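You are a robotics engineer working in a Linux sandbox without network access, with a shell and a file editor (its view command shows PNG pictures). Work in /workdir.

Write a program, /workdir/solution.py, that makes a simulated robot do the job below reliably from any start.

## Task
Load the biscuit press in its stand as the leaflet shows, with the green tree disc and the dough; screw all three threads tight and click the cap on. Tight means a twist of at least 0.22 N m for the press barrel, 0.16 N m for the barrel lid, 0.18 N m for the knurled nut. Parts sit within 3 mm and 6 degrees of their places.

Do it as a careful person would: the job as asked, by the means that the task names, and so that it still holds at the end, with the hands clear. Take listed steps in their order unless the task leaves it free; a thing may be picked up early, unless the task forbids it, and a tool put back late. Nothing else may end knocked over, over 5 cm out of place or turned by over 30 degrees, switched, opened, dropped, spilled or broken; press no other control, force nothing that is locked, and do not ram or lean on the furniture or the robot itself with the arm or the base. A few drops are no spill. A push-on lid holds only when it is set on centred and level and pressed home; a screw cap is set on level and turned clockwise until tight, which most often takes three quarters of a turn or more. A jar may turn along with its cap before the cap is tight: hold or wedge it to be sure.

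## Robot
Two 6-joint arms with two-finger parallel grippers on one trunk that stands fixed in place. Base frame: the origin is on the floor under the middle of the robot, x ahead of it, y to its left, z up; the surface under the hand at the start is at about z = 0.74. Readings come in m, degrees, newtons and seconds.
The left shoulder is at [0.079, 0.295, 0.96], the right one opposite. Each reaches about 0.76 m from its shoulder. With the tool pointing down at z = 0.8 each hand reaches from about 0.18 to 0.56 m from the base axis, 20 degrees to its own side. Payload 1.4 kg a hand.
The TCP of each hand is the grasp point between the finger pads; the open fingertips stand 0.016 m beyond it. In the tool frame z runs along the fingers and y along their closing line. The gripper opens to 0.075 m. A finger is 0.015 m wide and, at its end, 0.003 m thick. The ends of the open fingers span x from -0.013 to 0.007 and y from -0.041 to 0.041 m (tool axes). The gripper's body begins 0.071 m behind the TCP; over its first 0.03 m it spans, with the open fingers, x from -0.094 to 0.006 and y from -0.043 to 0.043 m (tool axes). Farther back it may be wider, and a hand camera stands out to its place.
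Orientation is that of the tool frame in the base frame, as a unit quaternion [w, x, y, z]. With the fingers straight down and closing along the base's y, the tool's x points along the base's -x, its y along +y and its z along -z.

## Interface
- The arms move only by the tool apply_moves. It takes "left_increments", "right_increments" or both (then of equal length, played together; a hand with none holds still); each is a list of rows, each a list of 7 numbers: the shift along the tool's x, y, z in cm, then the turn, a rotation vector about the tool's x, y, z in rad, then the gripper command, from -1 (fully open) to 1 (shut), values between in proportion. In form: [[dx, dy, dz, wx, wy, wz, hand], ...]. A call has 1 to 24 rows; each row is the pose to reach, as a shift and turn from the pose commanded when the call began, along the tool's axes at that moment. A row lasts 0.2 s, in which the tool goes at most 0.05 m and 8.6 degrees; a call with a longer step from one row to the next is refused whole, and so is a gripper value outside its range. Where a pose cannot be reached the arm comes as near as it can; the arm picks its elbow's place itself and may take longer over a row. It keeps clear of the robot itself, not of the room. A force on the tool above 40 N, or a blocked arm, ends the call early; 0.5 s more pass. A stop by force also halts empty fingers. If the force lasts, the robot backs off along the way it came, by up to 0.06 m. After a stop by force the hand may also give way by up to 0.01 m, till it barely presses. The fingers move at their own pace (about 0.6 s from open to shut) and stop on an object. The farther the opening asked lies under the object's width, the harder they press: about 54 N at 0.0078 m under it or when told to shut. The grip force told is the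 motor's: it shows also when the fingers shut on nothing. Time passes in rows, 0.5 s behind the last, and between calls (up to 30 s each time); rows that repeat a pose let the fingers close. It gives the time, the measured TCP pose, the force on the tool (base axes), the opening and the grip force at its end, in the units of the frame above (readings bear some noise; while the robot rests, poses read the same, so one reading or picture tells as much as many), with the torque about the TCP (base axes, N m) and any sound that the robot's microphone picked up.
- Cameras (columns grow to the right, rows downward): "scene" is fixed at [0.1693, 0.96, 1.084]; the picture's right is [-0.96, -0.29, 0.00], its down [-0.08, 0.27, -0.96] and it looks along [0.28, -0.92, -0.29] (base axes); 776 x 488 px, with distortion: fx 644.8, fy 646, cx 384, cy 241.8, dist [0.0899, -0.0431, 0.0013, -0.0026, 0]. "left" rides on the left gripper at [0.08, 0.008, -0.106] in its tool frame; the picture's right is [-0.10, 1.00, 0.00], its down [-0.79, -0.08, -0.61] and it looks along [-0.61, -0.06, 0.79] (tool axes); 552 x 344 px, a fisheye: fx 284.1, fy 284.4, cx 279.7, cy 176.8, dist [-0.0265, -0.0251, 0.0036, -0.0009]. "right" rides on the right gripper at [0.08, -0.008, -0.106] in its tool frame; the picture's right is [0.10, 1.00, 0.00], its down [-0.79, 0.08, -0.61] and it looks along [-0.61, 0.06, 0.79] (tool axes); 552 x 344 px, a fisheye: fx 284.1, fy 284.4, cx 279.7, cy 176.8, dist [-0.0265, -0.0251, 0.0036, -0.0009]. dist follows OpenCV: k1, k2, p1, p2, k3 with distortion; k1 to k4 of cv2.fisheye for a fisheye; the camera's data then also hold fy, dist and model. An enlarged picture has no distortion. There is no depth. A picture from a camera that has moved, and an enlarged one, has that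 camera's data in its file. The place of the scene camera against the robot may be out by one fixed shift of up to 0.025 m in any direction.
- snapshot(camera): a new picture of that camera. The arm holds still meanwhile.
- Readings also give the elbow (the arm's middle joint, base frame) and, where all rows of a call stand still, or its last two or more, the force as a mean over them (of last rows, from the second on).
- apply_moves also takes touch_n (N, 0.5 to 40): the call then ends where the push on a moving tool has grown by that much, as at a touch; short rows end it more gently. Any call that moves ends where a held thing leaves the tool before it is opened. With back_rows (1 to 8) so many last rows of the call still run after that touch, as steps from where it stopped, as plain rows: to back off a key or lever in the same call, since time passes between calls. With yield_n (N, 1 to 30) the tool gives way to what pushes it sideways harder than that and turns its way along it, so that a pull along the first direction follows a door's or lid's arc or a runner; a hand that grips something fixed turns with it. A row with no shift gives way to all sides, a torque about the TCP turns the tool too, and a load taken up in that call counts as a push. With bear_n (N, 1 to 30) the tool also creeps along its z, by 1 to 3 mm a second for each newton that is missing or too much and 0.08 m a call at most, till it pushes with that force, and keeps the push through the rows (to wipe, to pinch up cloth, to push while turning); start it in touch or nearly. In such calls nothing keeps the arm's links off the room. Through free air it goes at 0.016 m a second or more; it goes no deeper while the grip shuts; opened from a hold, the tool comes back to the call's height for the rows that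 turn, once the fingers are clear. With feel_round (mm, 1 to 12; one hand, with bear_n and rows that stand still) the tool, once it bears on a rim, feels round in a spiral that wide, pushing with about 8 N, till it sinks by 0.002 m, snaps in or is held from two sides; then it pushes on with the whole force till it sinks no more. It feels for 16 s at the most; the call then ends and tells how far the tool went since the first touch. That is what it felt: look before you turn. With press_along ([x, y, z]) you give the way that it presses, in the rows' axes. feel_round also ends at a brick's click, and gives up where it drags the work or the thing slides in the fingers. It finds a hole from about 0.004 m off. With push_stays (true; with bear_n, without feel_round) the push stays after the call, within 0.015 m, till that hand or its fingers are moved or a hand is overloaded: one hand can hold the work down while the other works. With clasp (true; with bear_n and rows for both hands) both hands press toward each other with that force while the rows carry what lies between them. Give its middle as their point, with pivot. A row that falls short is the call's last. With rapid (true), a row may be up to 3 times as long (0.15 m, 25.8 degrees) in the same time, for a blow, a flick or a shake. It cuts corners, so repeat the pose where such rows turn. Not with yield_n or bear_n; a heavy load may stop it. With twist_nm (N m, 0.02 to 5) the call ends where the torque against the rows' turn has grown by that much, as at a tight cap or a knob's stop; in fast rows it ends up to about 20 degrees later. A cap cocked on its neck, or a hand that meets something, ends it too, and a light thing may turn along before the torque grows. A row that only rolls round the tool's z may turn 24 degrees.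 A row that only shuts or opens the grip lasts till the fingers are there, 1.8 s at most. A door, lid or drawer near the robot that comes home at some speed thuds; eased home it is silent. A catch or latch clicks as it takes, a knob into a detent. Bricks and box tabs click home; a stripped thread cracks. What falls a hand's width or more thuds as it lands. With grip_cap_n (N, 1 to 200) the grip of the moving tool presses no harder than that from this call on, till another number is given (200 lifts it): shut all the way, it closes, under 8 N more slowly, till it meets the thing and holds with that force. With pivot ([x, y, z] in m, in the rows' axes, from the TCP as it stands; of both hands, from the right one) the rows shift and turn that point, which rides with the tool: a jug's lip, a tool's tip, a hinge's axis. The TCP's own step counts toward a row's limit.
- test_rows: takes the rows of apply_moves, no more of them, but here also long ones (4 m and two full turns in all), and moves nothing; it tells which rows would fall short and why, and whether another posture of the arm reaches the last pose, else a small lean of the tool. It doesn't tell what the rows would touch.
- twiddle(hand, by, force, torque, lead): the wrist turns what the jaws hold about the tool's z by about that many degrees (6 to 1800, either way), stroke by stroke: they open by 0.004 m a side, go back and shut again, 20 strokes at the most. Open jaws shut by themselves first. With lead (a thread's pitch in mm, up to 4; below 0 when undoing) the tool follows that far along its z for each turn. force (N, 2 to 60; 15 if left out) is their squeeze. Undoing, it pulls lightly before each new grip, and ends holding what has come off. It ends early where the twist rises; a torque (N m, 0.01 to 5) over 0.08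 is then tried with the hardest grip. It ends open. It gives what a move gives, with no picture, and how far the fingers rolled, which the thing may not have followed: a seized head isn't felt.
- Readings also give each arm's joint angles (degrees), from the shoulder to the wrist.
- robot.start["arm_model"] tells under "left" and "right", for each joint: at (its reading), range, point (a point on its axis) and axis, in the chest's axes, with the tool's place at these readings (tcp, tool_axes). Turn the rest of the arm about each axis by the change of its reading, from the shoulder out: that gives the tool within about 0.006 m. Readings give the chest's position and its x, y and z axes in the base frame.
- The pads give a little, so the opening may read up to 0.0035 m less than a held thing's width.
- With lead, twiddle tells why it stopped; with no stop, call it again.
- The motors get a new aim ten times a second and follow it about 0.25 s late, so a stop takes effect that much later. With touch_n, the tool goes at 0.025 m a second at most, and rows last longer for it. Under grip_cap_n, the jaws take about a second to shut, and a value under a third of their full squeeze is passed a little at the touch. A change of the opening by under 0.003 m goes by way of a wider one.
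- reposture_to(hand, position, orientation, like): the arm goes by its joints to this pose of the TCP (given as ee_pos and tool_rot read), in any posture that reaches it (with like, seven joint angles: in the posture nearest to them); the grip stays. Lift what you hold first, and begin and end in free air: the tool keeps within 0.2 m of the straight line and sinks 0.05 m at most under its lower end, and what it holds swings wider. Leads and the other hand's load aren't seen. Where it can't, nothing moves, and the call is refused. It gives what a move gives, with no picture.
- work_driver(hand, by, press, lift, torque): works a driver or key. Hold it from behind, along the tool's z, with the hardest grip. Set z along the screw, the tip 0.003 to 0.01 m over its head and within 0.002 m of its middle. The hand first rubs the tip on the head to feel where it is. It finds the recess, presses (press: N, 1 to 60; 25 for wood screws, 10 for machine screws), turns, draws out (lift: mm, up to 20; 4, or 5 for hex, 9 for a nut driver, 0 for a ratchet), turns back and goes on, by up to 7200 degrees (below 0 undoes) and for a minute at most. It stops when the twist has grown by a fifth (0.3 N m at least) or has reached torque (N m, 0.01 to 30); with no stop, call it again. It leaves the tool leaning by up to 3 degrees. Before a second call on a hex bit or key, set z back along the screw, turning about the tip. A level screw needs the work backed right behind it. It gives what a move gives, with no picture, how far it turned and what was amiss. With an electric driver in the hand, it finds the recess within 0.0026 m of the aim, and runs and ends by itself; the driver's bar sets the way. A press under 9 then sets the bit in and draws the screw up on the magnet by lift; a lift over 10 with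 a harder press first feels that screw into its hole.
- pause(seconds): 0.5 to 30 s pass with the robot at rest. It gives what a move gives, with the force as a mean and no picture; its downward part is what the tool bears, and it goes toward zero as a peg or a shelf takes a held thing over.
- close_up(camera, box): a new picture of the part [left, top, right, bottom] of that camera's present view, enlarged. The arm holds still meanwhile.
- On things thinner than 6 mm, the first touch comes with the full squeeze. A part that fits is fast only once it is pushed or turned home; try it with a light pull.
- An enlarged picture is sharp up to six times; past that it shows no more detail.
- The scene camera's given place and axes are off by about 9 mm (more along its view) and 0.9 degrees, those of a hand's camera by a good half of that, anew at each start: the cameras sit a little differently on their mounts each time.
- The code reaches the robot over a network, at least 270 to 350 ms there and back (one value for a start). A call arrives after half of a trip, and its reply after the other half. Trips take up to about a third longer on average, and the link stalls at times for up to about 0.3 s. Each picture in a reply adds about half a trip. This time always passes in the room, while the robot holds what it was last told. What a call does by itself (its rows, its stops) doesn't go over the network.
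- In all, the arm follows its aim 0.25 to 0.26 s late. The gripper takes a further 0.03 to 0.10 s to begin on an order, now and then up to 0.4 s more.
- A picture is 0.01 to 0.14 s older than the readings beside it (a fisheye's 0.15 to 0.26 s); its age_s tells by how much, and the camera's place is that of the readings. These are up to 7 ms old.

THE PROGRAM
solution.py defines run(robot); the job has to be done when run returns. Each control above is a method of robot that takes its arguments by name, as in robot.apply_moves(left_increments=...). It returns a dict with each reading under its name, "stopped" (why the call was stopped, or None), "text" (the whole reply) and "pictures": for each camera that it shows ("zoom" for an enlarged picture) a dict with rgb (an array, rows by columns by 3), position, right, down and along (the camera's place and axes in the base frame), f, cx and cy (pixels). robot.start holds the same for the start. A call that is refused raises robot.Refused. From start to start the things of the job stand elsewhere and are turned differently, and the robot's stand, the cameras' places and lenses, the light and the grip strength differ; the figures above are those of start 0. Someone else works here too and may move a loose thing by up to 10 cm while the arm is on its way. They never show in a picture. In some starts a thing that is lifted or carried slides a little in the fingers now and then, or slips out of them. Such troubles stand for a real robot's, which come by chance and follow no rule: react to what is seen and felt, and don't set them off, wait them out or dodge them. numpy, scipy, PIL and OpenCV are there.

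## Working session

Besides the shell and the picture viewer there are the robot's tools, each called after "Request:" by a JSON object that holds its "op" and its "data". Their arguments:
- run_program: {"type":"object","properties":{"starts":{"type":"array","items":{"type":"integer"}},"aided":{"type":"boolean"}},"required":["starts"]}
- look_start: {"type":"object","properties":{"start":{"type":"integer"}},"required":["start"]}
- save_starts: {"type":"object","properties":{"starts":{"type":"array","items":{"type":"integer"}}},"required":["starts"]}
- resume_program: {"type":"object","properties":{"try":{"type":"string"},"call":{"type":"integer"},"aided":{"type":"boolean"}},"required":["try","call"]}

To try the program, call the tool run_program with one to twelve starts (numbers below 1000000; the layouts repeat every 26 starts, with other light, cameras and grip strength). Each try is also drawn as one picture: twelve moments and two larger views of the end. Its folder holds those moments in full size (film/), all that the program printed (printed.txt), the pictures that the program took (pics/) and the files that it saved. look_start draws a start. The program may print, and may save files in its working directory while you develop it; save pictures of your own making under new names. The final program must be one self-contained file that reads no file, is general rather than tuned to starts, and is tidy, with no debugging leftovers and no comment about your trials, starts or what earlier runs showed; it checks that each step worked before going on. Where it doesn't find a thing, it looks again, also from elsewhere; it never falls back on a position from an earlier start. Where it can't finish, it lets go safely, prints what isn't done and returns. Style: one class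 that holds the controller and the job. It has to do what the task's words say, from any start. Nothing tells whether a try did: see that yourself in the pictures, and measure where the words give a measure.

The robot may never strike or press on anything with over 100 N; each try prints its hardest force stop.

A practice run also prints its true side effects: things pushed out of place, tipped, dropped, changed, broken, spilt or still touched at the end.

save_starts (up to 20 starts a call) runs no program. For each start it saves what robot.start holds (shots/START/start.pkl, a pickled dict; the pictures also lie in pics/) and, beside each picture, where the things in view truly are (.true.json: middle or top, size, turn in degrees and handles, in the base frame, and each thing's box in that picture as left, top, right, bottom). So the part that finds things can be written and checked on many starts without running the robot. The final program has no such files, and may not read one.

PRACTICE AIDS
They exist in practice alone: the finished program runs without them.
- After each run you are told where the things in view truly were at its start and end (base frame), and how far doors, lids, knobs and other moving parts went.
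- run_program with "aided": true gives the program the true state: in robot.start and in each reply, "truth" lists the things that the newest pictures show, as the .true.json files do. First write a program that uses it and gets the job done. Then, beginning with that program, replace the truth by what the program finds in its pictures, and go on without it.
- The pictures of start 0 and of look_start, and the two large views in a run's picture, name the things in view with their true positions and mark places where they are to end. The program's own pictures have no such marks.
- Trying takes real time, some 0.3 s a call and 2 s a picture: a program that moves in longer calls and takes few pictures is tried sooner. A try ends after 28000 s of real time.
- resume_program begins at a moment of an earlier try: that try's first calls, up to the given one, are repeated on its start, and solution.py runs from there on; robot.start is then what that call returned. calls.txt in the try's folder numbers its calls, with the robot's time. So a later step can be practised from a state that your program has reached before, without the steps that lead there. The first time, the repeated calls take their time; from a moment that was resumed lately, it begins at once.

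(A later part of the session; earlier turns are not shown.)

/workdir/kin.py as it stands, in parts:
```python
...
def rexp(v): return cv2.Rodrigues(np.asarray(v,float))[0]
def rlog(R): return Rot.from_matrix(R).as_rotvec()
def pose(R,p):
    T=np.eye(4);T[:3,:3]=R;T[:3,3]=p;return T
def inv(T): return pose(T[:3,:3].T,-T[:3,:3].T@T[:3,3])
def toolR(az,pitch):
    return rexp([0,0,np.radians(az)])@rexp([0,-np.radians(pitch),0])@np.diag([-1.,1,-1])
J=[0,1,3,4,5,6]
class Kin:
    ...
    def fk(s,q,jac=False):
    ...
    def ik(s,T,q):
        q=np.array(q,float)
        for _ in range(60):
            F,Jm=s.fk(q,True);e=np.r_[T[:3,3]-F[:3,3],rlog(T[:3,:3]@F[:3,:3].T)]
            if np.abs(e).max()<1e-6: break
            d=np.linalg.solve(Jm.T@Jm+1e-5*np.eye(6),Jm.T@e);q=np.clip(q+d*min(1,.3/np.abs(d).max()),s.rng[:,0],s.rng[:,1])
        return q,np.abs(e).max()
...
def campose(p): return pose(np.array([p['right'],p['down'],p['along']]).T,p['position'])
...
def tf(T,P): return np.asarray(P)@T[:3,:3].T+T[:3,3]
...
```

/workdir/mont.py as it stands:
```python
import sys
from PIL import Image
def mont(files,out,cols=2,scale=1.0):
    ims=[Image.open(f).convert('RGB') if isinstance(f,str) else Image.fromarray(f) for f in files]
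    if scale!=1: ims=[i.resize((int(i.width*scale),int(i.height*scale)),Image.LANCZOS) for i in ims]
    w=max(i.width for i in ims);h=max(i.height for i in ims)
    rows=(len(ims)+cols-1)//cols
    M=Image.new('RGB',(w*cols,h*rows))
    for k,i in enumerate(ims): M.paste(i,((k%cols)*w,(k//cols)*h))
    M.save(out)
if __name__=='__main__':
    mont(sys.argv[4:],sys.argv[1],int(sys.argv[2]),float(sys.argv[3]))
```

```bash
cd /workdir; ls runs; cut -c1-130 runs/007*/log.txt | head -24; python3 - <<'E'
import pickle,glob
from mont import mont
fs=sorted(glob.glob('runs/007*/fing_left*.pkl'))+sorted(glob.glob('runs/007*/st_left*.pkl'))[:9]
mont([pickle.load(open(f,'rb'))['rgb'] for f in fs],'v/a.png',4,.7)
print(pickle.load(open(fs[5],'rb'))['truth'][0])
E
```

```text
003_start0
004_start0
005_start0
006_start0
007_start0
007_start2
007_start7
 t 16.4 dp [-0.3  3.2  2.1] dq [-0.35 -0.59  0.33 -0.24  0.26  0.54] q [  9.1  16.7  85.9  70.3  70.1 -95.2] F [-0.5, 1.4, -0.8] [
 t 20.8 dp [ 0.4  0.3 -2.1] dq [-0.29  0.58 -0.26  0.19 -0.41 -0.05] q [ 26.5   6.6 108.2  49.2 104.8  19. ] F [0.0, 0.0, -0.2] [-
 t 25.3 dp [0.7 3.4 3.8] dq [-0.23 -1.93  2.88 -1.85  0.4   0.35] q [ 39.2  50.2  40.6  77.   99.8 -69.7] F [-2.3, 2.3, -1.2] [-0.
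 t 27.7 dp [ 0.2  0.8 -3.9] dq [ 0.01  0.53  0.   -0.02  0.34  0.31] q [ 15.6  21.6  82.1  56.   79.4 -70.7] F [1.3, -1.3, 0.3] [0
 t 31.1 dp [ 1.3 -0.9 -2.8] dq [-0.29  0.53 -0.03 -0.35 -0.43 -0.35] q [ 58.2   7.7  97.4  60.9 108.7  27.5] F [-0.1, -0.1, 0.3] [
 t 34.8 dp [-1.2 -0.5 -1.2] dq [ 0.    0.37 -0.43  0.68 -0.49  0.74] q [ 59.9 -18.9 139.7  34.2 125.7 -50.8] F [0.5, -1.4, 0.5] [0
 t 37.7 dp [-1.6 -1.3  1.1] dq [ 0.41 -0.42  0.32 -0.11  0.45  0.4 ] q [ 12.3  11.2 101.2  47.9  76.5 -89.9] F [-1.6, 1.1, -0.4] [
 t 40.0 dp [ 2.5 -0.1  2.3] dq [-0.49  0.31 -0.72  0.29 -0.43 -0.51] q [ 21.  -16.5 125.9  58.4  81.5 -87.6] F [2.2, 0.0, 0.3] [-0
 t 45.6 dp [-0.8  1.3  0.7] dq [ 0.03 -0.43  0.3  -0.12  0.37 -0.4 ] q [21.1 24.8 73.1 77.5 70.6 58.2] F [-3.6, 1.2, -1.5] [0.04, 
 t 50.8 dp [ 1.  -0.5 -1.6] dq [ 0.01  0.82 -0.75  0.55  0.05  0.44] q [ 23.1   5.2  99.3  51.2  95.6 -60.7] F [1.8, -0.9, 0.6] [-
 t 53.1 dp [-0.2 -0.8  3.9] dq [-0.06 -0.75 -0.03  0.02 -0.55 -0.32] q [ 53.1  12.5 107.2  36.5 123.6 -55.9] F [-0.1, 0.0, 1.0] [0
 t 55.4 dp [ 1.8 -1.6 -3. ] dq [-0.27  1.   -0.51 -0.01 -0.25  0.42] q [ 65.2  -5.9 130.5  17.2 133.3 -65.3] F [0.8, -1.8, 0.7] [0
 t 61.6 dp [-1.2 -0.1 -1.3] dq [ 0.27 -0.35  0.5  -0.36  0.42 -0.01] q [ 10.7  -1.6 111.4  55.7  66.2  45.2] F [-1.3, 0.2, -0.8] [
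 t 66.1 dp [-3.5 -0.8  0.1] dq [ 0.15 -0.36  0.32  0.37 -0.02  0.53] q [  7.4  14.7  94.6  47.1  66.7 -61.5] F [-1.7, 0.0, -1.3] [
 t 68.7 dp [ 3.8 -0.4 -1.4] dq [-0.32  0.8  -0.53 -0.29 -0.13 -0.23] q [ 30.    2.7 107.2  52.  101.5 -40.4] F [2.0, -0.2, 0.4] [-
 t 72.6 dp [-1.6  4.1 -0.1] dq [-0.19 -0.74  0.85 -0.05  0.2  -0.47] q [ 40.   10.1 104.1  42.2  95.6  57. ] F [-1.2, 0.9, 0.0] [-
 t 77.2 dp [ 0.4 -0.3  2.3] dq [ 0.1  -0.29 -0.07 -0.07  0.21  0.4 ] q [ 17.8  39.   61.7  82.9  83.3 -68.5] F [-2.4, 0.9, -1.1] [
 t 80.8 dp [ 0.5 -0.  -1.6] dq [-0.28  0.33 -0.19  0.17 -0.53 -0.11] q [ 50.4  -7.3 114.9  46.1 129.2 -16.4] F [0.6, -0.6, 1.9] [0
 t 83.5 dp [-0.6 -0.   0.2] dq [ 0.11 -0.3   0.32 -0.26  0.11  0.07] q [ 32.7  -5.9 112.1  49.1  94.3 -61. ] F [-0.2, 0.8, -1.3] [
 t 87.0 dp [-1. -0.  1.] dq [ 0.26 -0.57  0.46 -0.32  0.33 -0.19] q [27.3 17.7 79.8 72.4 74.  -7.5] F [-1.0, 0.7, -0.9] [0.03, -0.
 t 91.8 dp [-2.2 -1.1  1.8] dq [ 0.25 -0.92  0.82 -0.4   0.47  0.01] q [-5.3 42.  74.1 74.1 50.2 69.9] F [-0.8, -0.2, -0.9] [0.02,
 t 96.6 dp [ 1.5 -0.7 -2.8] dq [-0.24  0.94 -0.55  0.29 -0.23  0.32] q [45.9 13.1 86.3 68.3 91.2 18.1] F [0.9, -0.6, 0.6] [0.01, 0
 t 112.0 dp [ 1.2 -2.   2. ] dq [-0.18 -0.18 -0.15  0.18  0.24 -0.05] q [ 22.2  32.1  78.   44.   55.4 -99.4] F [-2.9, -0.3, -0.5]
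 t 118.1 dp [ 0.5 -1.5 -5.1] dq [-0.3   0.57  0.12  0.08 -0.37 -0.3 ] q [48.7 17.8 92.8 40.7 88.6 78.2] F [1.4, 0.9, 0.5] [0.0, 0.
{'name': 'filling stand', 'centre': [0.559, -0.082, 0.752], 'size': [0.136, 0.136, 0.024], 'yaw': 12.0, 'tilt': 0, 'foot_top_z': [0.74, 0.764]}
```

View /workdir/v/a.png

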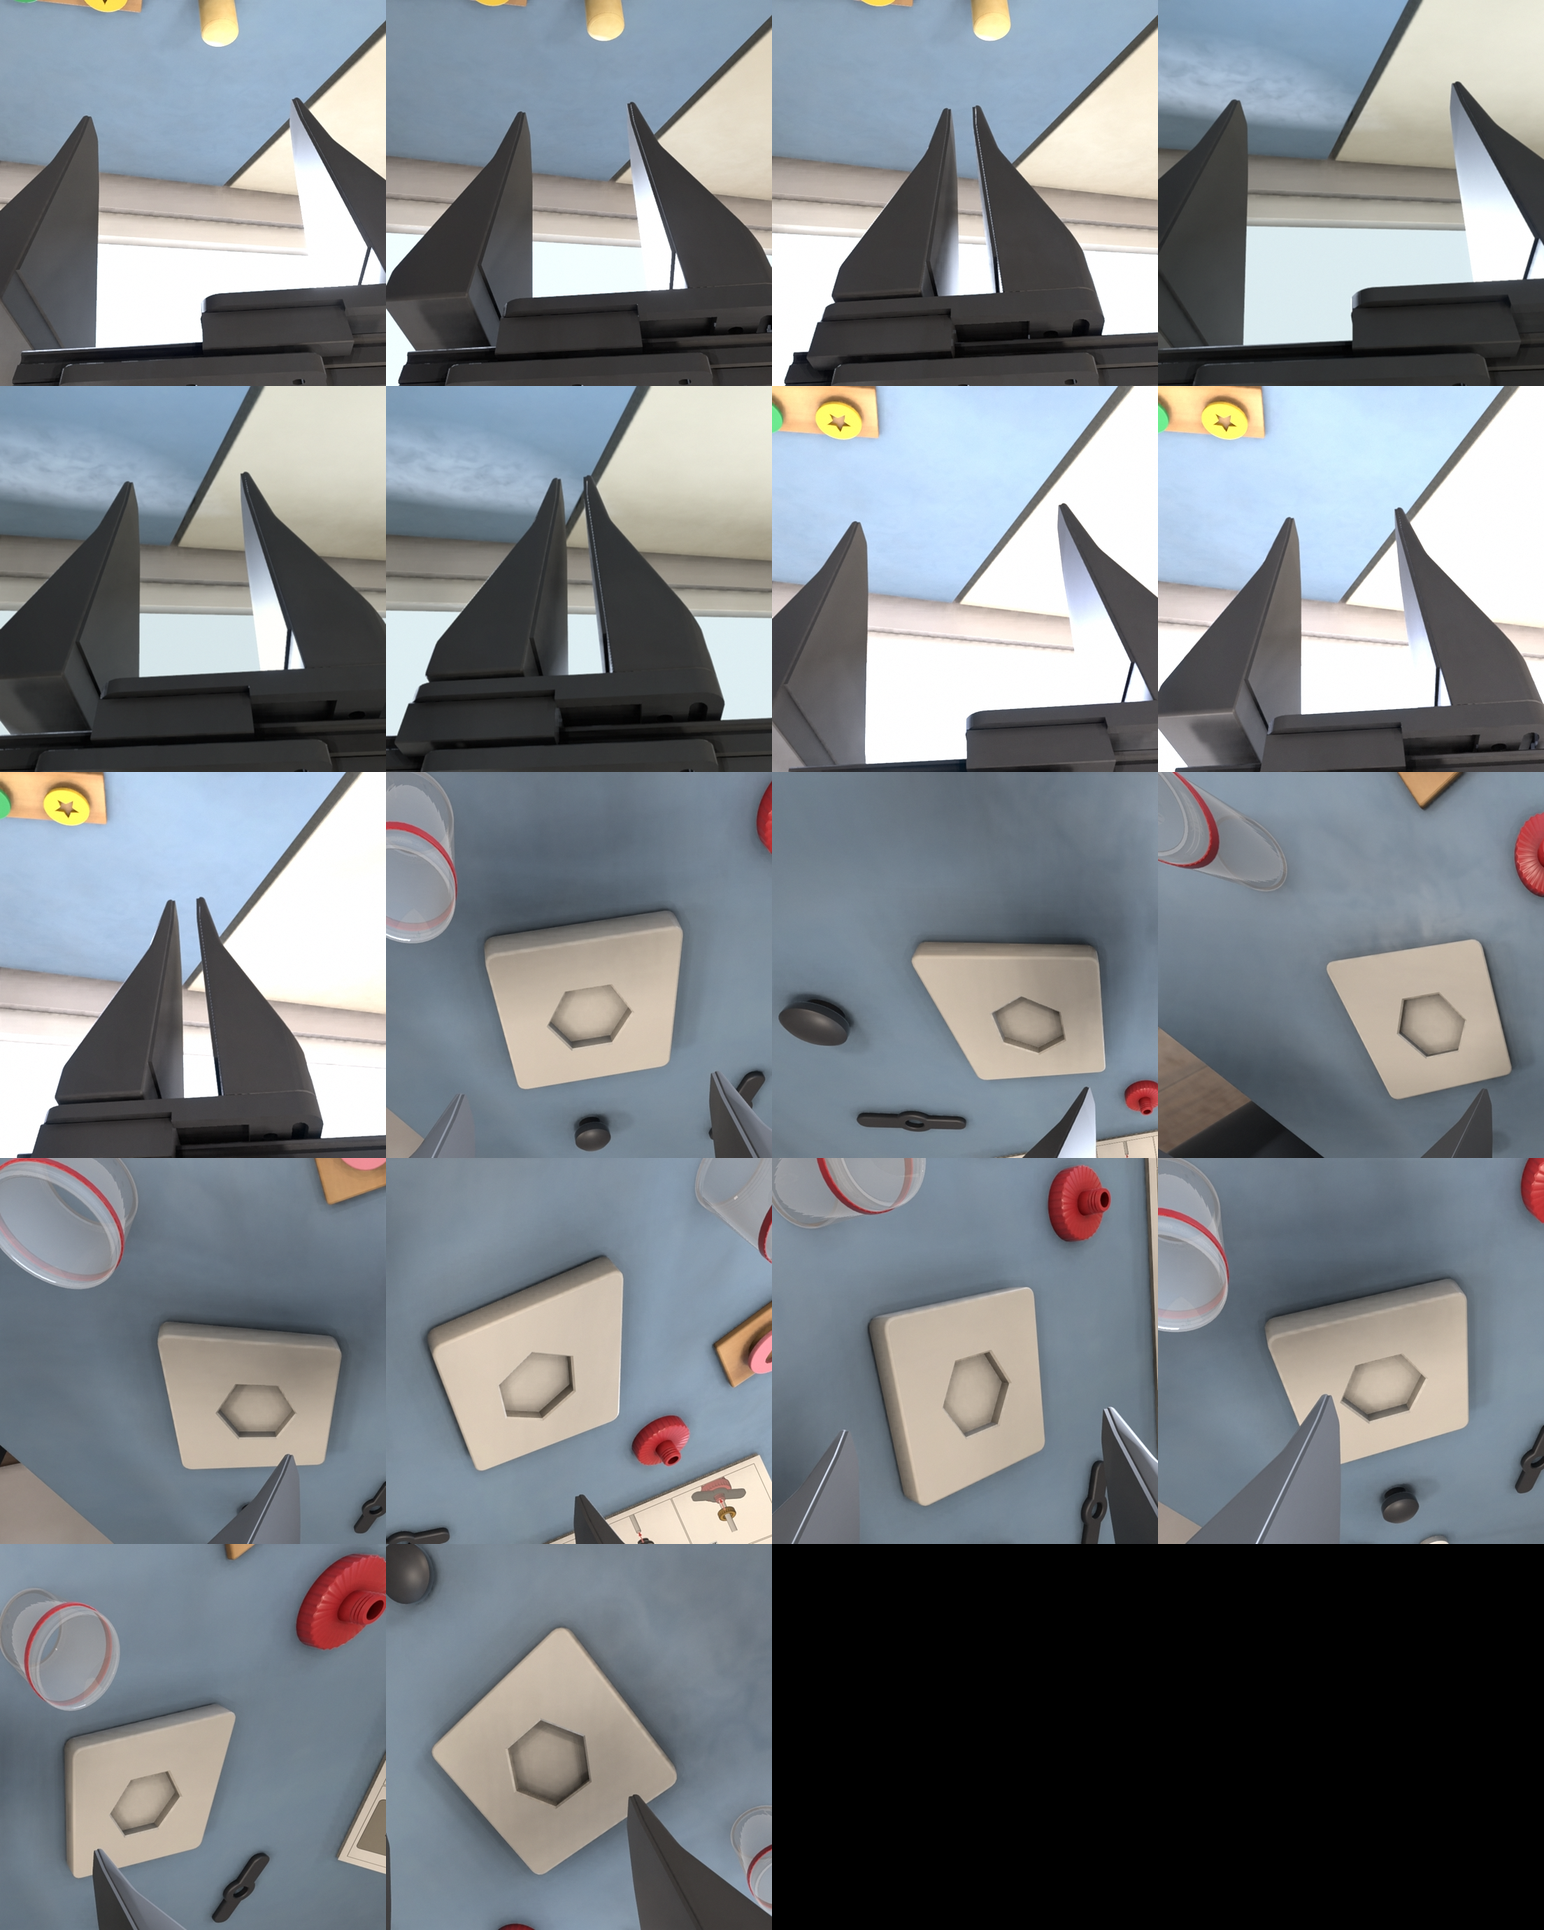

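```bash
cd /workdir
cat > vis.py <<'E'
from kin import *
from types import SimpleNamespace as NS
K=72
PHI=np.arange(K)*2*np.pi/K
def circle(r,z): return np.c_[r*np.cos(PHI),r*np.sin(PHI),np.full(K,z)]
def hexagon(a,z): return circle(a/np.cos(PHI%(np.pi/3)-np.pi/6),z)
def square(half,r,z):
    k=np.arange(K);c=(k//18)*np.pi/2+np.pi/4;t=c+(k%18-8.5)/17*np.pi/2
    return np.c_[(half-r)*2**.5*np.cos(c)+r*np.cos(t),(half-r)*2**.5*np.sin(c)+r*np.sin(t),np.full(K,z)]
def loft(rings,creases=(),solid=True):
    V=np.array(rings)*1e-3;n,k=V.shape[:2];I=np.arange(n*k).reshape(n,k);I1=np.roll(I,-1,1);V=V.reshape(-1,3)
    N=np.cross(V[I1[1:]]-V[I[:-1]],V[I[1:]]-V[I1[:-1]]);N/=np.linalg.norm(N,axis=2,keepdims=True)+1e-15
    flat=np.abs(N[...,2]).min(1)>.9999
    N[flat]=np.sign(N[flat].sum(1,keepdims=True))*[0,0,1]
    E=np.r_[np.c_[I[1:-1].ravel(),I1[1:-1].ravel()],np.c_[I[:-1].ravel(),I[1:].ravel()]]
    N1=np.r_[N[:-1].reshape(-1,3),np.roll(N,1,1).reshape(-1,3)];N2=np.r_[N[1:].reshape(-1,3),N.reshape(-1,3)]
    sharp=np.r_[np.repeat(np.isin(np.arange(1,n-1),creases),k),(N1*N2).sum(1)[(n-2)*k:]<.6]
    tris=np.r_[np.c_[I[:-1].ravel(),I1[:-1].ravel(),I1[1:].ravel()],np.c_[I[:-1].ravel(),I1[1:].ravel(),I[1:].ravel()]]
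    return NS(V=V,E=E,N1=N1,N2=N2,sharp=sharp,tris=tris if solid else tris[:0])
def join(*ms):
    o=np.cumsum([0]+[len(m.V) for m in ms]);cat=lambda a:np.concatenate([getattr(m,a) for m in ms])
    return NS(V=cat('V'),N1=cat('N1'),N2=cat('N2'),sharp=cat('sharp'),E=np.concatenate([m.E+k for m,k in zip(ms,o)]),tris=np.concatenate([m.tris+k for m,k in zip(ms,o)]))
def proj(P,pic): return P[...,:2]/P[...,2:]*pic['f']+[pic['cx'],pic['cy']]
def hidden(P,m,T,slack=.0007):
    A=tf(T,m.V)[m.tris];C=np.cross(A[:,[1,2,0]],A[:,[2,0,1]]);det=(C[:,0]*A[:,0]).sum(1);ok=det<-1e-14
    if not ok.any() or not len(P): return np.zeros(len(P),bool)
    W=(C[ok]/det[ok,None,None]).transpose(1,0,2)@P.T
    return ((W[0]>=0)&(W[1]>=0)&(W[2]>=0)&(W.sum(0)>1+slack/P[:,2])).any(0)
def samples(m,T,pic,occ=(),n=300):
    eye=inv(T)[:3,3];v=eye-m.V[m.E[:,0]];f1=(v*m.N1).sum(1)>0;f2=(v*m.N2).sum(1)>0
    Vc=tf(T,m.V);e=np.flatnonzero(((f1!=f2)|(f1&m.sharp))&(Vc[m.E,2].min(1)>.02))
    L=np.linalg.norm(proj(Vc[m.E[e,0]],pic)-proj(Vc[m.E[e,1]],pic),axis=1)+1e-9;cs=np.cumsum(L)
    s=np.arange(.5,cs[-1],max(2.,cs[-1]/n));i=np.searchsorted(cs,s);t=((cs[i]-s)/L[i])[:,None];e=e[i]
    a,b=Vc[m.E[e,0]],Vc[m.E[e,1]];P=a*t+b*(1-t);u=proj(P,pic);d=proj(b,pic)-proj(a,pic);nr=d[:,::-1]*[1,-1]/np.linalg.norm(d,axis=1,keepdims=True)
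    out=(m.N1[e]+m.N2[e])@T[:3,:3].T;nr*=np.where(((proj(P+1e-4*out,pic)-u)*nr).sum(1)<0,-1,1)[:,None]
    h,w=pic['rgb'].shape[:2];ok=(u.min(1)>4)&(u[:,0]<w-5)&(u[:,1]<h-5)
    side=np.c_[nr,np.zeros(len(nr))]*P[:,2:]/pic['f']
    ok[ok]=~hidden((P+.4*side)[ok],m,T)
    for mm,TT in occ:
        for k in(-3,3): ok[ok]=~hidden((P+k*side)[ok],mm,TT)
    return NS(e=e[ok],t=t[ok],X=tf(inv(T),P[ok]),u=u[ok],n=nr[ok],rim=(f1!=f2)[e[ok]])
def peaks(img,s,L,k=4):
    st=np.arange(-L-1,L+1.01,.5 if L<8 else 1.);h=st[1]-st[0];tn=s.n[:,::-1]*[1,-1];pr=0
    for o in(-1.5,0,1.5):
        xy=((s.u+o*tn)[:,None]+st[None,:,None]*s.n[:,None]).astype(np.float32);pr=pr+cv2.remap(img,xy[...,0],xy[...,1],cv2.INTER_CUBIC,borderMode=cv2.BORDER_REPLICATE)/3
    g=np.linalg.norm(pr[:,2:]-pr[:,:-2],axis=2)/(2*h);a,b,c=g[:,:-2],g[:,1:-1],g[:,2:]
    val=np.where((b>=a)&(b>c),b,0);pos=st[2:-2]+h*.5*(a-c)/np.minimum(a-2*b+c,-1e-6)
    j=np.argsort(-val,1)[:,:k];return np.take_along_axis(pos,j,1),np.take_along_axis(val,j,1)
def prep(pic):
    if 'img' not in pic: pic['img']=cv2.GaussianBlur(pic['rgb'].astype(np.float32),(0,0),.7)
    return pic['img']
def shift_search(pic,s,R,cell):
    img=cv2.GaussianBlur(prep(pic),(0,0),1.);gx=cv2.Sobel(img,-1,1,0)/8;gy=cv2.Sobel(img,-1,0,1)/8
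    xx,yy,xy=(gx*gx).sum(2),(gy*gy).sum(2),(gx*gy).sum(2);mag=np.sqrt(xx+yy)+1e-6;sat=mag**2/(mag**2+36)
    r=int(R/cell)+1;b=np.round(np.arctan2(s.n[:,1],s.n[:,0])/(np.pi/8)).astype(int)%8;sc=np.zeros((2*r+1,2*r+1),np.float32)
    for k in np.unique(b):
        a=k*np.pi/4;M=(sat*np.clip(((xx-yy)*np.cos(a)+2*xy*np.sin(a))/mag**2,0,1)**3).astype(np.float32)
        M=cv2.GaussianBlur(cv2.dilate(M,np.ones((2*cell+1,)*2)),(0,0),cell*.7)[::cell,::cell];M=np.pad(M,r+1)
        for x,y in np.round(s.u[b==k]/cell).astype(int)+1: sc+=M[y:y+2*r+1,x:x+2*r+1]
    y,x=np.unravel_index(sc.argmax(),sc.shape);return (np.array([x,y])-r)*cell,sc.max()/len(b)
def jac(P,n,c,pic):
    g=np.c_[n,-(n*P[:,:2]).sum(1)/P[:,2]]*pic['f']/P[:,2:];return np.c_[g,np.cross(P-c,g)]
def bump(T,d): return pose(rexp(d[3:])@T[:3,:3],T[:3,3]+d[:3])
def gap(T,T0): return np.r_[T[:3,3]-T0[:3,3],rlog(T[:3,:3]@T0[:3,:3].T)]
def fit(m,T0,info,pic,occ=(),R=0,Ls=(16,8,4,3),cell=4):
    T=T0.copy();img=prep(pic)
    if R:
        s=samples(m,T,pic,occ);d,_=shift_search(pic,s,R,cell);c=s.u.mean(0)-[pic['cx'],pic['cy']]
        a=np.r_[c,pic['f']];b=np.r_[c+d,pic['f']];T=pose(rexp(np.cross(a,b)/np.linalg.norm(a)/np.linalg.norm(b)),[0,0,0])@T
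    for L in Ls:
        s=samples(m,T,pic,occ);pos,val=peaks(img,s,L);q=val**2/(val**2+25)*np.sqrt(val/(val.max(1,keepdims=True)+1e-6))
        for sg in L*np.array([.7,.5,.35,.25,.2,.2]):
            P=tf(T,s.X);r=pos-((proj(P,pic)-s.u)*s.n).sum(1)[:,None];w=q/(1+(r/sg)**2)**2;j=w.argmax(1)[:,None]
            r=np.take_along_axis(r,j,1)[:,0];w=np.take_along_axis(w,j,1)[:,0];Jm=jac(P,s.n,T[:3,3],pic);ww=w/sg**2*.3
            H=Jm.T@(Jm*ww[:,None]);T=bump(T,np.linalg.solve(H+info,Jm.T@(ww*r)-info@gap(T,T0)))
    return NS(T=T,H=H,score=w.mean(),s=s,r=r,w=w,J=Jm)
def draw(pic,items,scale=1):
    im=cv2.resize(pic['rgb'],None,fx=scale,fy=scale,interpolation=cv2.INTER_CUBIC).copy()
    for f in items:
        for u,w in zip(f.s.u,f.w): cv2.circle(im,tuple(np.round(((u+.5)*scale-.5)*8).astype(int)),6,(0,255,0) if w>.3 else(255,0,255),-1,cv2.LINE_AA,3)
    return im
def shapefit(make,p,data,free,iters=4,Ls=(4,3)):
    """data: list of [pic,T,info,occ]"""
    p=dict(p)
    for it in range(iters):
        m=make(**p);dV=[(make(**{**p,k:p[k]+.01}).V-m.V)/.01 for k in free];A=np.eye(len(free))*1.;b=np.zeros(len(free));fs=[]
        for d in data:
            f=fit(m,d[1],d[2],d[0],d[3],Ls=Ls);fs.append(f)
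            if len(d)==4: d[1]=f.T
            if f.score<.15: continue
            s=f.s;Js=np.array([((v[m.E[s.e,0]]*s.t+v[m.E[s.e,1]]*(1-s.t))@f.T[:3,:3].T*f.J[:,:3]).sum(1) for v in dV]).T
            W=f.w[:,None];B=Js.T@(f.J*W);Hi=np.linalg.inv(f.J.T@(f.J*W)+d[2]);A+=Js.T@(Js*W)-B@Hi@B.T;b+=Js.T@(f.w*f.r)
        x=np.linalg.solve(A,b)
        for k,v in zip(free,x): p[k]=round(float(p[k]+v*1.5),2)
        print(it,p,round(np.median([f.score for f in fs]),3))
    print('sd',dict(zip(free,np.sqrt(np.diag(np.linalg.inv(A))).round(2).tolist())))
    return p,fs
def stand(h=68,r=6,b=2,b0=1,a=28.8,c=1.5,cz=1.5,dep=10):
    return loft([circle(0,0),square(h-b0,r-b0,0),square(h,r,b0),square(h,r,24-b),square(h-.3*b,r-.3*b,24-.3*b),square(h-b,r-b,24),circle(45,24),hexagon(a+c,24),hexagon(a,24-cz),hexagon(a,24-dep),circle(0,24-dep)],creases=(7,8,9))
E
cat > c1.py <<'E'
from vis import *
import glob
from mont import mont
data=[];m=stand();t0=time.time()
for f in sorted(glob.glob('runs/007*/st_*.pkl')):
    z=pickle.load(open(f,'rb'));z['file']=f;st=pickle.load(open(f.rsplit('/',1)[0]+'/start.pkl','rb'));t=[t for t in st['truth'] if t['name']=='filling stand'][0]
    best=None
    for dy in(0,90):
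        S=pose(rexp([0,0,np.radians(t['yaw']+dy)]),[*t['centre'][:2],.74]);info=np.diag([1/.03**2]*3+[1/.1**2]*3)
        r=fit(m,inv(campose(z))@S,info,z,R=90,Ls=(16,12,8,4))
        if best is None or r.score>best[0].score: best=(r,dy,S)
    z['S']=best[2];data.append([z,best[0].T,info*.01,()]);print(best[1],round(best[0].score,2),end='; ')
print(time.time()-t0)
p,fs=shapefit(stand,dict(h=68,r=6,b=2,b0=1,a=28.8,c=1.5,cz=1.5,dep=10),data,['r','b','b0','a','c','cz','dep'],8)
mont([draw(d[0],[f],1.5) for d,f in list(zip(data,fs))[::33]],'v/a.png',2)
pickle.dump([dict({k:v for k,v in d[0].items() if k not in('rgb','img')},Tco=f.T,H=f.H,score=f.score) for d,f in zip(data,fs)],open('cal1.pkl','wb'))
E
python3 c1.py
```

```text
90 0.52; 0 0.58; 0 0.68; 0 0.53; 0 0.67; 0 0.66; 90 0.47; 0 0.64; 0 0.62; 0 0.53; 0 0.54; 0 0.67; 0 0.54; 90 0.55; 0 0.65; 90 0.5; 90 0.51; 0 0.57; 0 0.65; 0 0.57; 0 0.56; 0 0.65; 0 0.6; 0 0.53; 0 0.58; 90 0.56; 0 0.65; 0 0.51; 0 0.47; 0 0.52; 0 0.62; 0 0.46; 0 0.5; 0 0.62; 0 0.53; 90 0.51; 0 0.55; 0 0.51; 0 0.63; 0 0.45; 0 0.51; 0 0.54; 0 0.53; 0 0.58; 90 0.5; 90 0.58; 0 0.58; 90 0.54; 90 0.53; 0 0.53; 0 0.56; 0 0.65; 0 0.58; 0 0.51; 0 0.57; 0 0.58; 0 0.51; 90 0.5; 90 0.55; 0 0.67; 0 0.58; 90 0.5; 0 0.55; 0 0.57; 0 0.62; 0 0.58; 0 0.62; 0 0.51; 0 0.56; 90 0.53; 90 0.52; 0 0.68; 90 0.54; 90 0.55; 0 0.6; 0 0.55; 0 0.6; 0 0.59; 0 0.73; 0 0.56; 0 0.68; 0 0.68; 0 0.49; 0 0.51; 90 0.51; 0 0.67; 0 0.6; 0 0.6; 0 0.53; 0 0.65; 0 0.58; 0 0.55; 0 0.52; 0 0.58; 0 0.47; 0 0.58; 0 0.51; 90 0.49; 0 0.51; 0 0.58; 0 0.53; 0 0.63; 0 0.61; 90 0.5; 0 0.57; 0 0.49; 0 0.6; 0 0.56; 0 0.59; 0 0.63; 0 0.51; 0 0.49; 0 0.59; 90 0.53; 0 0.46; 0 0.52; 0 0.54; 90 0.5; 0 0.6; 0 0.62; 0 0.67; 0 0.54; 0 0.61; 0 0.49; 0 0.46; 0 0.52; 17.948716402053833
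0 {'h': 68, 'r': 6.18, 'b': 1.23, 'b0': 1.16, 'a': 28.76, 'c': 1.48, 'cz': 1.6, 'dep': 9.99} 0.513
1 {'h': 68, 'r': 6.79, 'b': 1.32, 'b0': 1.63, 'a': 28.71, 'c': 1.46, 'cz': 1.65, 'dep': 10.04} 0.586
2 {'h': 68, 'r': 7.55, 'b': 1.6, 'b0': 2.34, 'a': 28.68, 'c': 1.42, 'cz': 1.72, 'dep': 10.1} 0.613
3 {'h': 68, 'r': 8.12, 'b': 1.8, 'b0': 3.01, 'a': 28.66, 'c': 1.39, 'cz': 1.79, 'dep': 10.15} 0.656
4 {'h': 68, 'r': 8.23, 'b': 1.86, 'b0': 3.21, 'a': 28.67, 'c': 1.38, 'cz': 1.82, 'dep': 10.17} 0.69
5 {'h': 68, 'r': 8.24, 'b': 1.88, 'b0': 3.25, 'a': 28.67, 'c': 1.38, 'cz': 1.83, 'dep': 10.17} 0.701
6 {'h': 68, 'r': 8.24, 'b': 1.88, 'b0': 3.27, 'a': 28.67, 'c': 1.38, 'cz': 1.83, 'dep': 10.17} 0.708
7 {'h': 68, 'r': 8.24, 'b': 1.88, 'b0': 3.28, 'a': 28.67, 'c': 1.38, 'cz': 1.83, 'dep': 10.17} 0.707
sd {'r': 0.06, 'b': 0.06, 'b0': 0.06, 'a': 0.01, 'c': 0.02, 'cz': 0.03, 'dep': 0.04}
```

View /workdir/v/a.png

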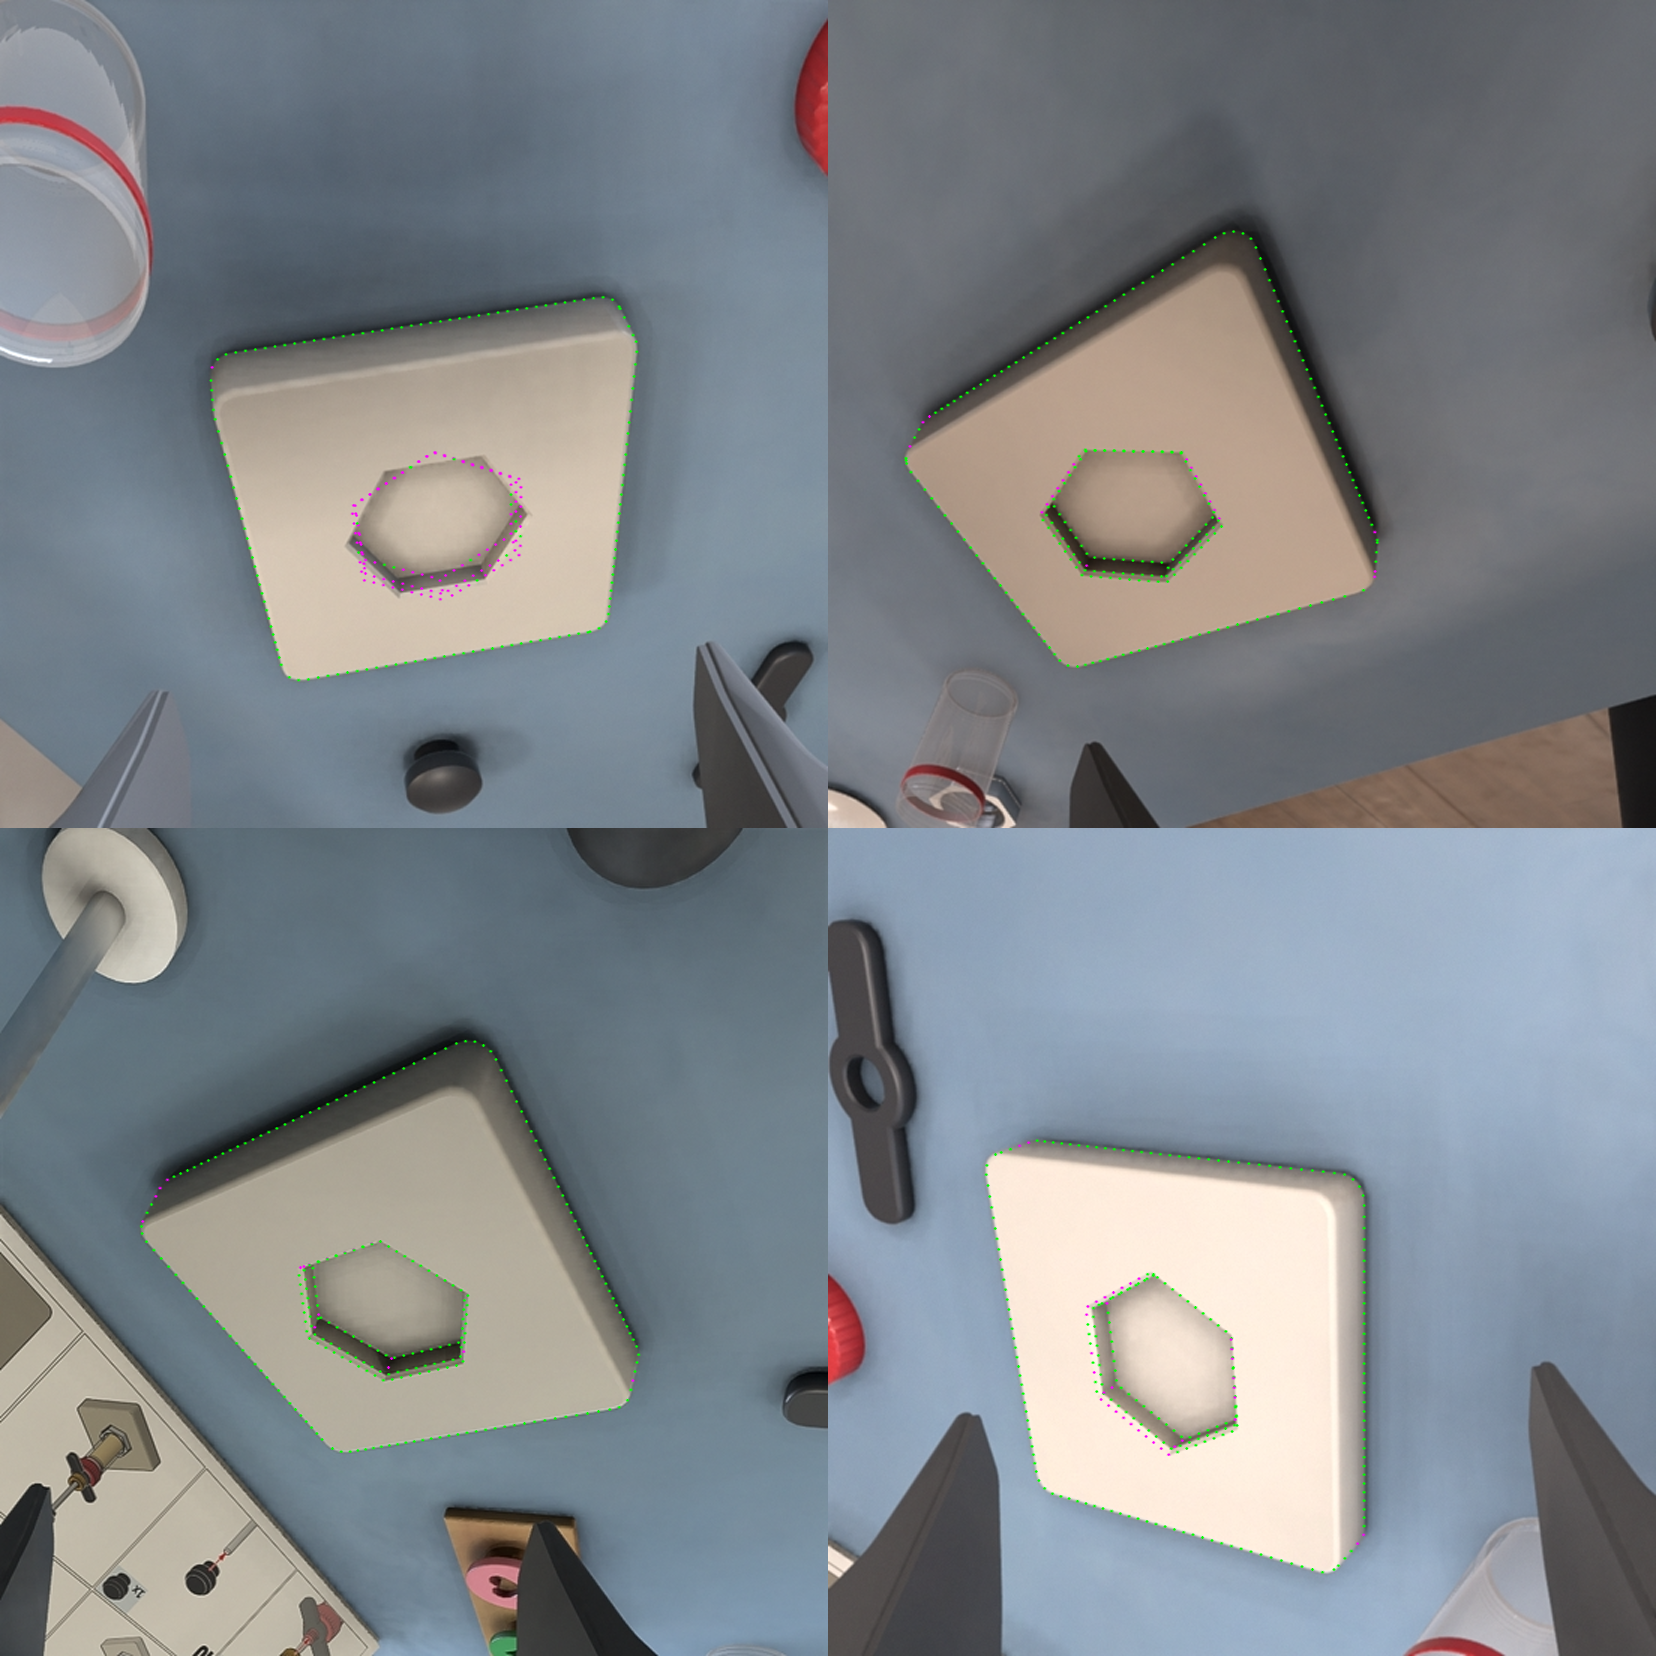

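```bash
cd /workdir; sed -i 's/def stand(h=68,r=6,b=2,b0=1,a=28.8,c=1.5,cz=1.5,dep=10)/def stand(h=68,r=8.2,b=1.9,b0=3.2,a=28.67,c=1.38,cz=1.83,dep=10.15)/' vis.py; sed -i 's/for dy in(0,90)/for dy in(0,)/; s/h=68,r=6,b=2,b0=1,a=28.8,c=1.5,cz=1.5,dep=10/h=68,r=8.2,b=1.9,b0=3.2,a=28.67,c=1.38,cz=1.83,dep=10.15/; s/,8)$/,4)/' c1.py; python3 c1.py | tail -3
cat > c2.py <<'E'
from vis import *
from scipy.optimize import least_squares
D=pickle.load(open('cal1.pkl','rb'));print(np.sort([d['score'] for d in D])[:8])
for run in sorted(set(d['file'].rsplit('/',1)[0] for d in D)):
  st=pickle.load(open(run+'/start.pkl','rb'))
  for h in('left','right'):
    Kn=Kin(st,h);ds=[d for d in D if d['file'].startswith(run) and d['hand']==h and d['score']>.55]
    Xs=[inv(d['T'])@campose(d) for d in ds];X=bump(Xs[0],np.mean([gap(x,Xs[0]) for x in Xs],0))
    print(run,h,X[:3,3].round(4),'fkerr',np.std([gap(Kn.fk(d['q']),d['T']) for d in ds],0).round(4))
    E=[];Q=[]
    for d in ds:
        q,_=Kn.ik(campose(d)@inv(X),d['q']);d['q2']=q
    def res(p,full=False):
        out=[]
        for d in ds:
            S=bump(d['S'],np.r_[0,0,0,0,0,p[12]]);C=Kn.fk(d['q2']+p[:6])@bump(X,p[6:12])
            g=gap(inv(C)@S,d['Tco']);out.append(g/np.r_[[.001]*3,[.004]*3])
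        return np.array(out) if full else np.r_[np.ravel(out),p[6:9]/.005,p[9:12]/.01,p[12]/.005]
    r=least_squares(res,np.zeros(13));p=r.x
    print(' off',np.degrees(p[:6]).round(2),'cam',(p[6:9]*1e3).round(1),np.degrees(p[9:]).round(2),'res',res(p,True).std(0).round(2))
    if h=='left' and run[-1]=='0' or h=='right' and run[-1]=='7':
      for d in ds:
        S=bump(d['S'],np.r_[0,0,0,0,0,p[12]]);T=S@inv(d['Tco'])@inv(bump(X,p[6:12]));F,Jm=Kn.fk(d['q2']+p[:6],True)
        print('  ',np.degrees(d['q2']).round(0),np.degrees(np.linalg.solve(Jm,gap(T,F))).round(2),(gap(T,F)*np.r_[[1e3]*3,[57.3]*3]).round(1))
E
python3 c2.py
```

```text
2 {'h': 68, 'r': 8.28, 'b': 1.91, 'b0': 3.41, 'a': 28.66, 'c': 1.38, 'cz': 1.8, 'dep': 10.16} 0.762
3 {'h': 68, 'r': 8.28, 'b': 1.91, 'b0': 3.41, 'a': 28.66, 'c': 1.38, 'cz': 1.8, 'dep': 10.16} 0.762
sd {'r': 0.06, 'b': 0.05, 'b0': 0.05, 'a': 0.01, 'c': 0.01, 'cz': 0.03, 'dep': 0.03}
[0.45287996 0.45902277 0.51121889 0.57221889 0.59064259 0.59365118 0.62237023 0.62373947]
runs/007_start0 left [ 0.0794  0.008  -0.1064] fkerr [0.0002 0.0002 0.0003 0.001  0.0011 0.0008]
 off [-0.05  0.01 -0.01  0.84  1.11 -0.3 ] cam [ 1.6 -0.9 -5.2] [-0.48  0.38  0.03 -0.08] res [1.74 1.3  0.62 0.92 0.79 1.09]
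   [  9.  17.  86.  70.  70. -95.] [ 0.1   0.74 -1.24  0.65  0.17  0.39] [ 2.3 -0.5  1.1  0.2  0.2  0.3]
   [ 27.   7. 108.  49. 105.  19.] [ 0.32 -0.36  0.51 -0.41  0.11  0.34] [-1.1 -1.3 -0.3 -0.1 -0.3  0. ]
   [ 39.  50.  40.  77. 100. -70.] [ 0.25  0.92 -1.67  0.86  0.55  0.43] [ 0.6 -1.4  0.5  0.4 -0.3  0.3]
   [ 16.  22.  82.  56.  79. -71.] [ 0.21  0.58 -0.94  0.66  0.04  0.21] [ 0.7 -1.8  0.2  0.1  0.3  0. ]
   [ 58.   8.  97.  61. 109.  28.] [ 0.33 -0.13  0.75 -0.47  0.48  0.13] [-1.1  0.6 -2.4  0.3 -0.3 -0.1]
   [ 60. -19. 140.  34. 126. -51.] [ 0.09  0.28  0.08 -0.11  0.39 -0.1 ] [ 0.3  0.4 -0.5  0.5 -0.2 -0. ]
   [ 12.  11. 101.  48.  76. -90.] [ 0.34  0.5  -0.92  0.64  0.13  0.29] [ 1.  -2.2  1.   0.1  0.3 -0. ]
   [ 21. -16. 126.  58.  82. -88.] [ 0.03  0.35 -0.48  0.15  0.23  0.23] [ 1.4  0.1  1.1  0.2 -0.   0.2]
   [21. 25. 73. 77. 71. 58.] [ 0.47  0.24 -0.58  0.22  0.38  0.46] [ 0.1 -2.5  0.5  0.3 -0.1 -0. ]
   [ 23.   5.  99.  51.  96. -61.] [ 0.01  0.33 -0.62  0.48 -0.15  0.17] [ 0.5 -0.8  0.7 -0.1  0.2  0.1]
   [ 53.  13. 107.  36. 124. -56.] [ 0.19  0.08  0.07 -0.03  0.23 -0.11] [-0.5 -0.5 -0.3  0.3 -0.1 -0.2]
   [ 65.  -6. 130.  17. 133. -66.] [ 0.31  0.06  0.6  -0.41  0.38 -0.12] [-1.5  0.6 -2.2  0.5 -0.2 -0.1]
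   [ 11.  -2. 111.  56.  66.  45.] [ 0.43 -0.49  0.48 -0.37  0.22  0.35] [-1.6 -1.5 -0.1  0.1 -0.3 -0.1]
   [  7.  15.  95.  47.  67. -61.] [ 0.31  0.44 -0.86  0.71  0.01  0.19] [ 0.4 -2.3  0.9 -0.   0.4 -0.1]
   [ 30.   3. 107.  52. 102. -40.] [-0.01  0.11 -0.26  0.18 -0.05  0.09] [ 0.3 -0.3  0.5 -0.1  0.   0.1]
   [ 40.  10. 104.  42.  96.  57.] [ 0.33 -0.27  0.66 -0.41  0.61  0.16] [-1.4  0.5 -1.6  0.4 -0.3  0.1]
   [ 18.  39.  62.  83.  83. -68.] [ 0.27  1.12 -2.01  0.78  0.1   0.31] [ 3.4 -2.9  0.7  0.1 -0.1  0. ]
   [ 50.  -7. 115.  46. 129. -16.] [ 0.47 -0.05  0.35 -0.17  0.38  0.19] [-1.4 -1.  -0.9  0.2 -0.2 -0.2]
   [ 33.  -6. 112.  49.  94. -61.] [ 0.26  0.09 -0.17  0.22  0.08  0.06] [-0.6 -1.1  0.2  0.1  0.1 -0.2]
   [27. 18. 80. 72. 74. -7.] [ 0.42 -0.37  0.58 -0.47  0.48  0.26] [-1.2 -0.9 -0.7  0.3 -0.4 -0.1]
   [-5. 42. 74. 74. 50. 70.] [ 0.43 -0.05 -0.42 -0.23 -0.03  0.53] [ 2.  -3.   1.6  0.1 -0.4 -0. ]
   [46. 13. 86. 68. 91. 18.] [ 0.22 -0.14  0.49 -0.28  0.45  0.25] [-0.7  0.4 -1.4  0.3 -0.2  0.1]
runs/007_start0 right [ 0.0792 -0.0077 -0.1056] fkerr [0.0002 0.0002 0.0003 0.0009 0.0008 0.0012]
 off [-0.43  0.28  0.33 -0.17 -1.11 -1.94] cam [ 4.8 -1.9 -2.5] [ 0.14 -0.01  0.04  0.2 ] res [0.88 1.07 0.88 1.1  0.74 0.6 ]
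runs/007_start2 left [ 0.0797  0.0079 -0.1066] fkerr [0.0002 0.0002 0.0003 0.0008 0.0011 0.0011]
 off [ 0.28  0.42 -0.01 -0.28  0.15 -4.56] cam [-5.1  0.7 -4.1] [-0.04 -0.36 -0.03 -0.69] res [0.95 1.   0.78 0.77 0.8  0.48]
runs/007_start2 right [ 0.0799 -0.0074 -0.106 ] fkerr [0.0002 0.0002 0.0003 0.0011 0.0012 0.001 ]
 off [-0.09 -1.04  1.38 -0.76  1.1   7.09] cam [ 2.3 -1.6 -5.1] [ 0.04 -0.49  0.04 -0.43] res [0.94 1.19 0.64 1.06 0.9  0.89]
runs/007_start7 left [ 0.0794  0.0078 -0.106 ] fkerr [0.0002 0.0003 0.0002 0.0012 0.0009 0.001 ]
 off [-0.91  2.54 -3.81  6.68  1.   -0.23] cam [7.9 0.6 4.6] [ 0.2   0.13 -0.    1.65] res [6.25 5.49 3.44 2.24 1.89 3.25]
runs/007_start7 right [ 0.0792 -0.0078 -0.1054] fkerr [0.0002 0.0002 0.0003 0.001  0.0012 0.0016]
 off [ 0.54 -0.56  1.12 -1.33  0.38 -2.67] cam [ 0.8 -4.5 -7. ] [0.49 0.01 0.13 0.85] res [1.   1.14 1.05 1.   1.06 0.7 ]
   [ 56.  22.  93.  65. 118. -24.] [ 0.47  0.17  0.4  -0.4   0.52  0.93] [-1.6  1.1 -2.  -0.1 -0.6 -0.4]
   [  5.  28.  78.  60.  71. -29.] [-0.12  0.88 -1.09  0.37 -0.4  -0.19] [ 3.   0.5 -0.9  0.3  0.1  0.2]
   [ 42.  40.  57.  75. 106.  78.] [ 0.07 -0.53  1.07 -0.56  0.07  0.24] [-1.3 -0.6 -0.8  0.  -0.1 -0.2]
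   [37. 49. 40. 80. 92. 83.] [ 0.43 -1.07  2.26 -1.17  0.45  0.28] [-3.2  0.8 -1.7 -0.3 -0.2  0.1]
   [ 8. 25. 92. 66. 59. 79.] [ 0.03 -0.62  0.73 -0.68  0.12  0.15] [-0.7 -0.2  0.3 -0.1 -0.5 -0.1]
   [21. 21. 98. 23. 74. 78.] [-0.18 -0.4   0.49 -0.36 -0.06 -0.07] [-0.3 -1.6  0.9  0.1 -0.3 -0.1]
   [21. 36. 71. 59. 73. 91.] [-0.16 -0.37  0.73 -0.49  0.15  0.07] [ 0.  -1.8 -0.7 -0.1 -0.1 -0.3]
   [20. 28. 75. 54. 70. 68.] [ 0.34 -0.6   0.78 -0.43  0.33  0.19] [-2.4  1.3  0.4 -0.1 -0.3  0. ]
   [ 43.  15. 104.  28.  99.  32.] [ 0.05  0.08 -0.13  0.14  0.06 -0.03] [-0.1  0.1 -0.  -0.1  0.   0. ]
   [ 43.  15. 100.  35. 125. -38.] [ 0.23 -0.05  0.16 -0.19  0.31  0.13] [-0.7  0.8  0.1 -0.  -0.3 -0. ]
   [ 37.  21.  94.  37. 104. -96.] [ 0.27 -0.13  0.41 -0.32  0.4   0.19] [-1.3  0.5 -0.5 -0.1 -0.2 -0.1]
   [ 51.  37.  66.  70. 132.  12.] [ 0.   -0.26  0.76 -0.45  0.17  0.32] [-0.5 -1.  -1.3  0.  -0.2 -0.3]
   [ 6. 16. 97. 54. 58. 18.] [ 0.05 -0.14 -0.23  0.25 -0.05 -0.1 ] [-0.1  0.4  1.8  0.  -0.2  0.1]
   [ 63.  31.  80.  50. 131.  93.] [ 0.28 -0.17  0.82 -0.67  0.19 -0.14] [-2.   0.1 -2.2 -0.2 -0.2  0.3]
   [ 50.  19.  85.  55. 111.  66.] [ 0.41  0.09 -0.31  0.43  0.13  0.27] [-2.2  1.7  0.6 -0.1  0.1  0.1]
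   [ 26.  32.  74.  62.  73. -41.] [ 0.43 -0.42  0.57 -0.34  0.45  0.31] [-2.   1.4  0.3 -0.3 -0.3  0. ]
   [31. 46. 34. 81. 83. 40.] [ 0.16 -3.19  6.19 -3.37  0.3   0.22] [-3.4 -1.3 -1.6 -0.  -0.4 -0.1]
   [ 65.  31.  91.  46. 141. -77.] [ 0.26  0.47  0.11 -0.06  0.53  0.55] [-1.3  0.3 -2.4 -0.3 -0.4 -0.2]
   [ 50.  23. 104.  23. 121. -90.] [ 0.46  0.44 -0.25  0.01  0.49  0.03] [-1.2  2.7 -1.1 -0.4 -0.2  0.2]
```

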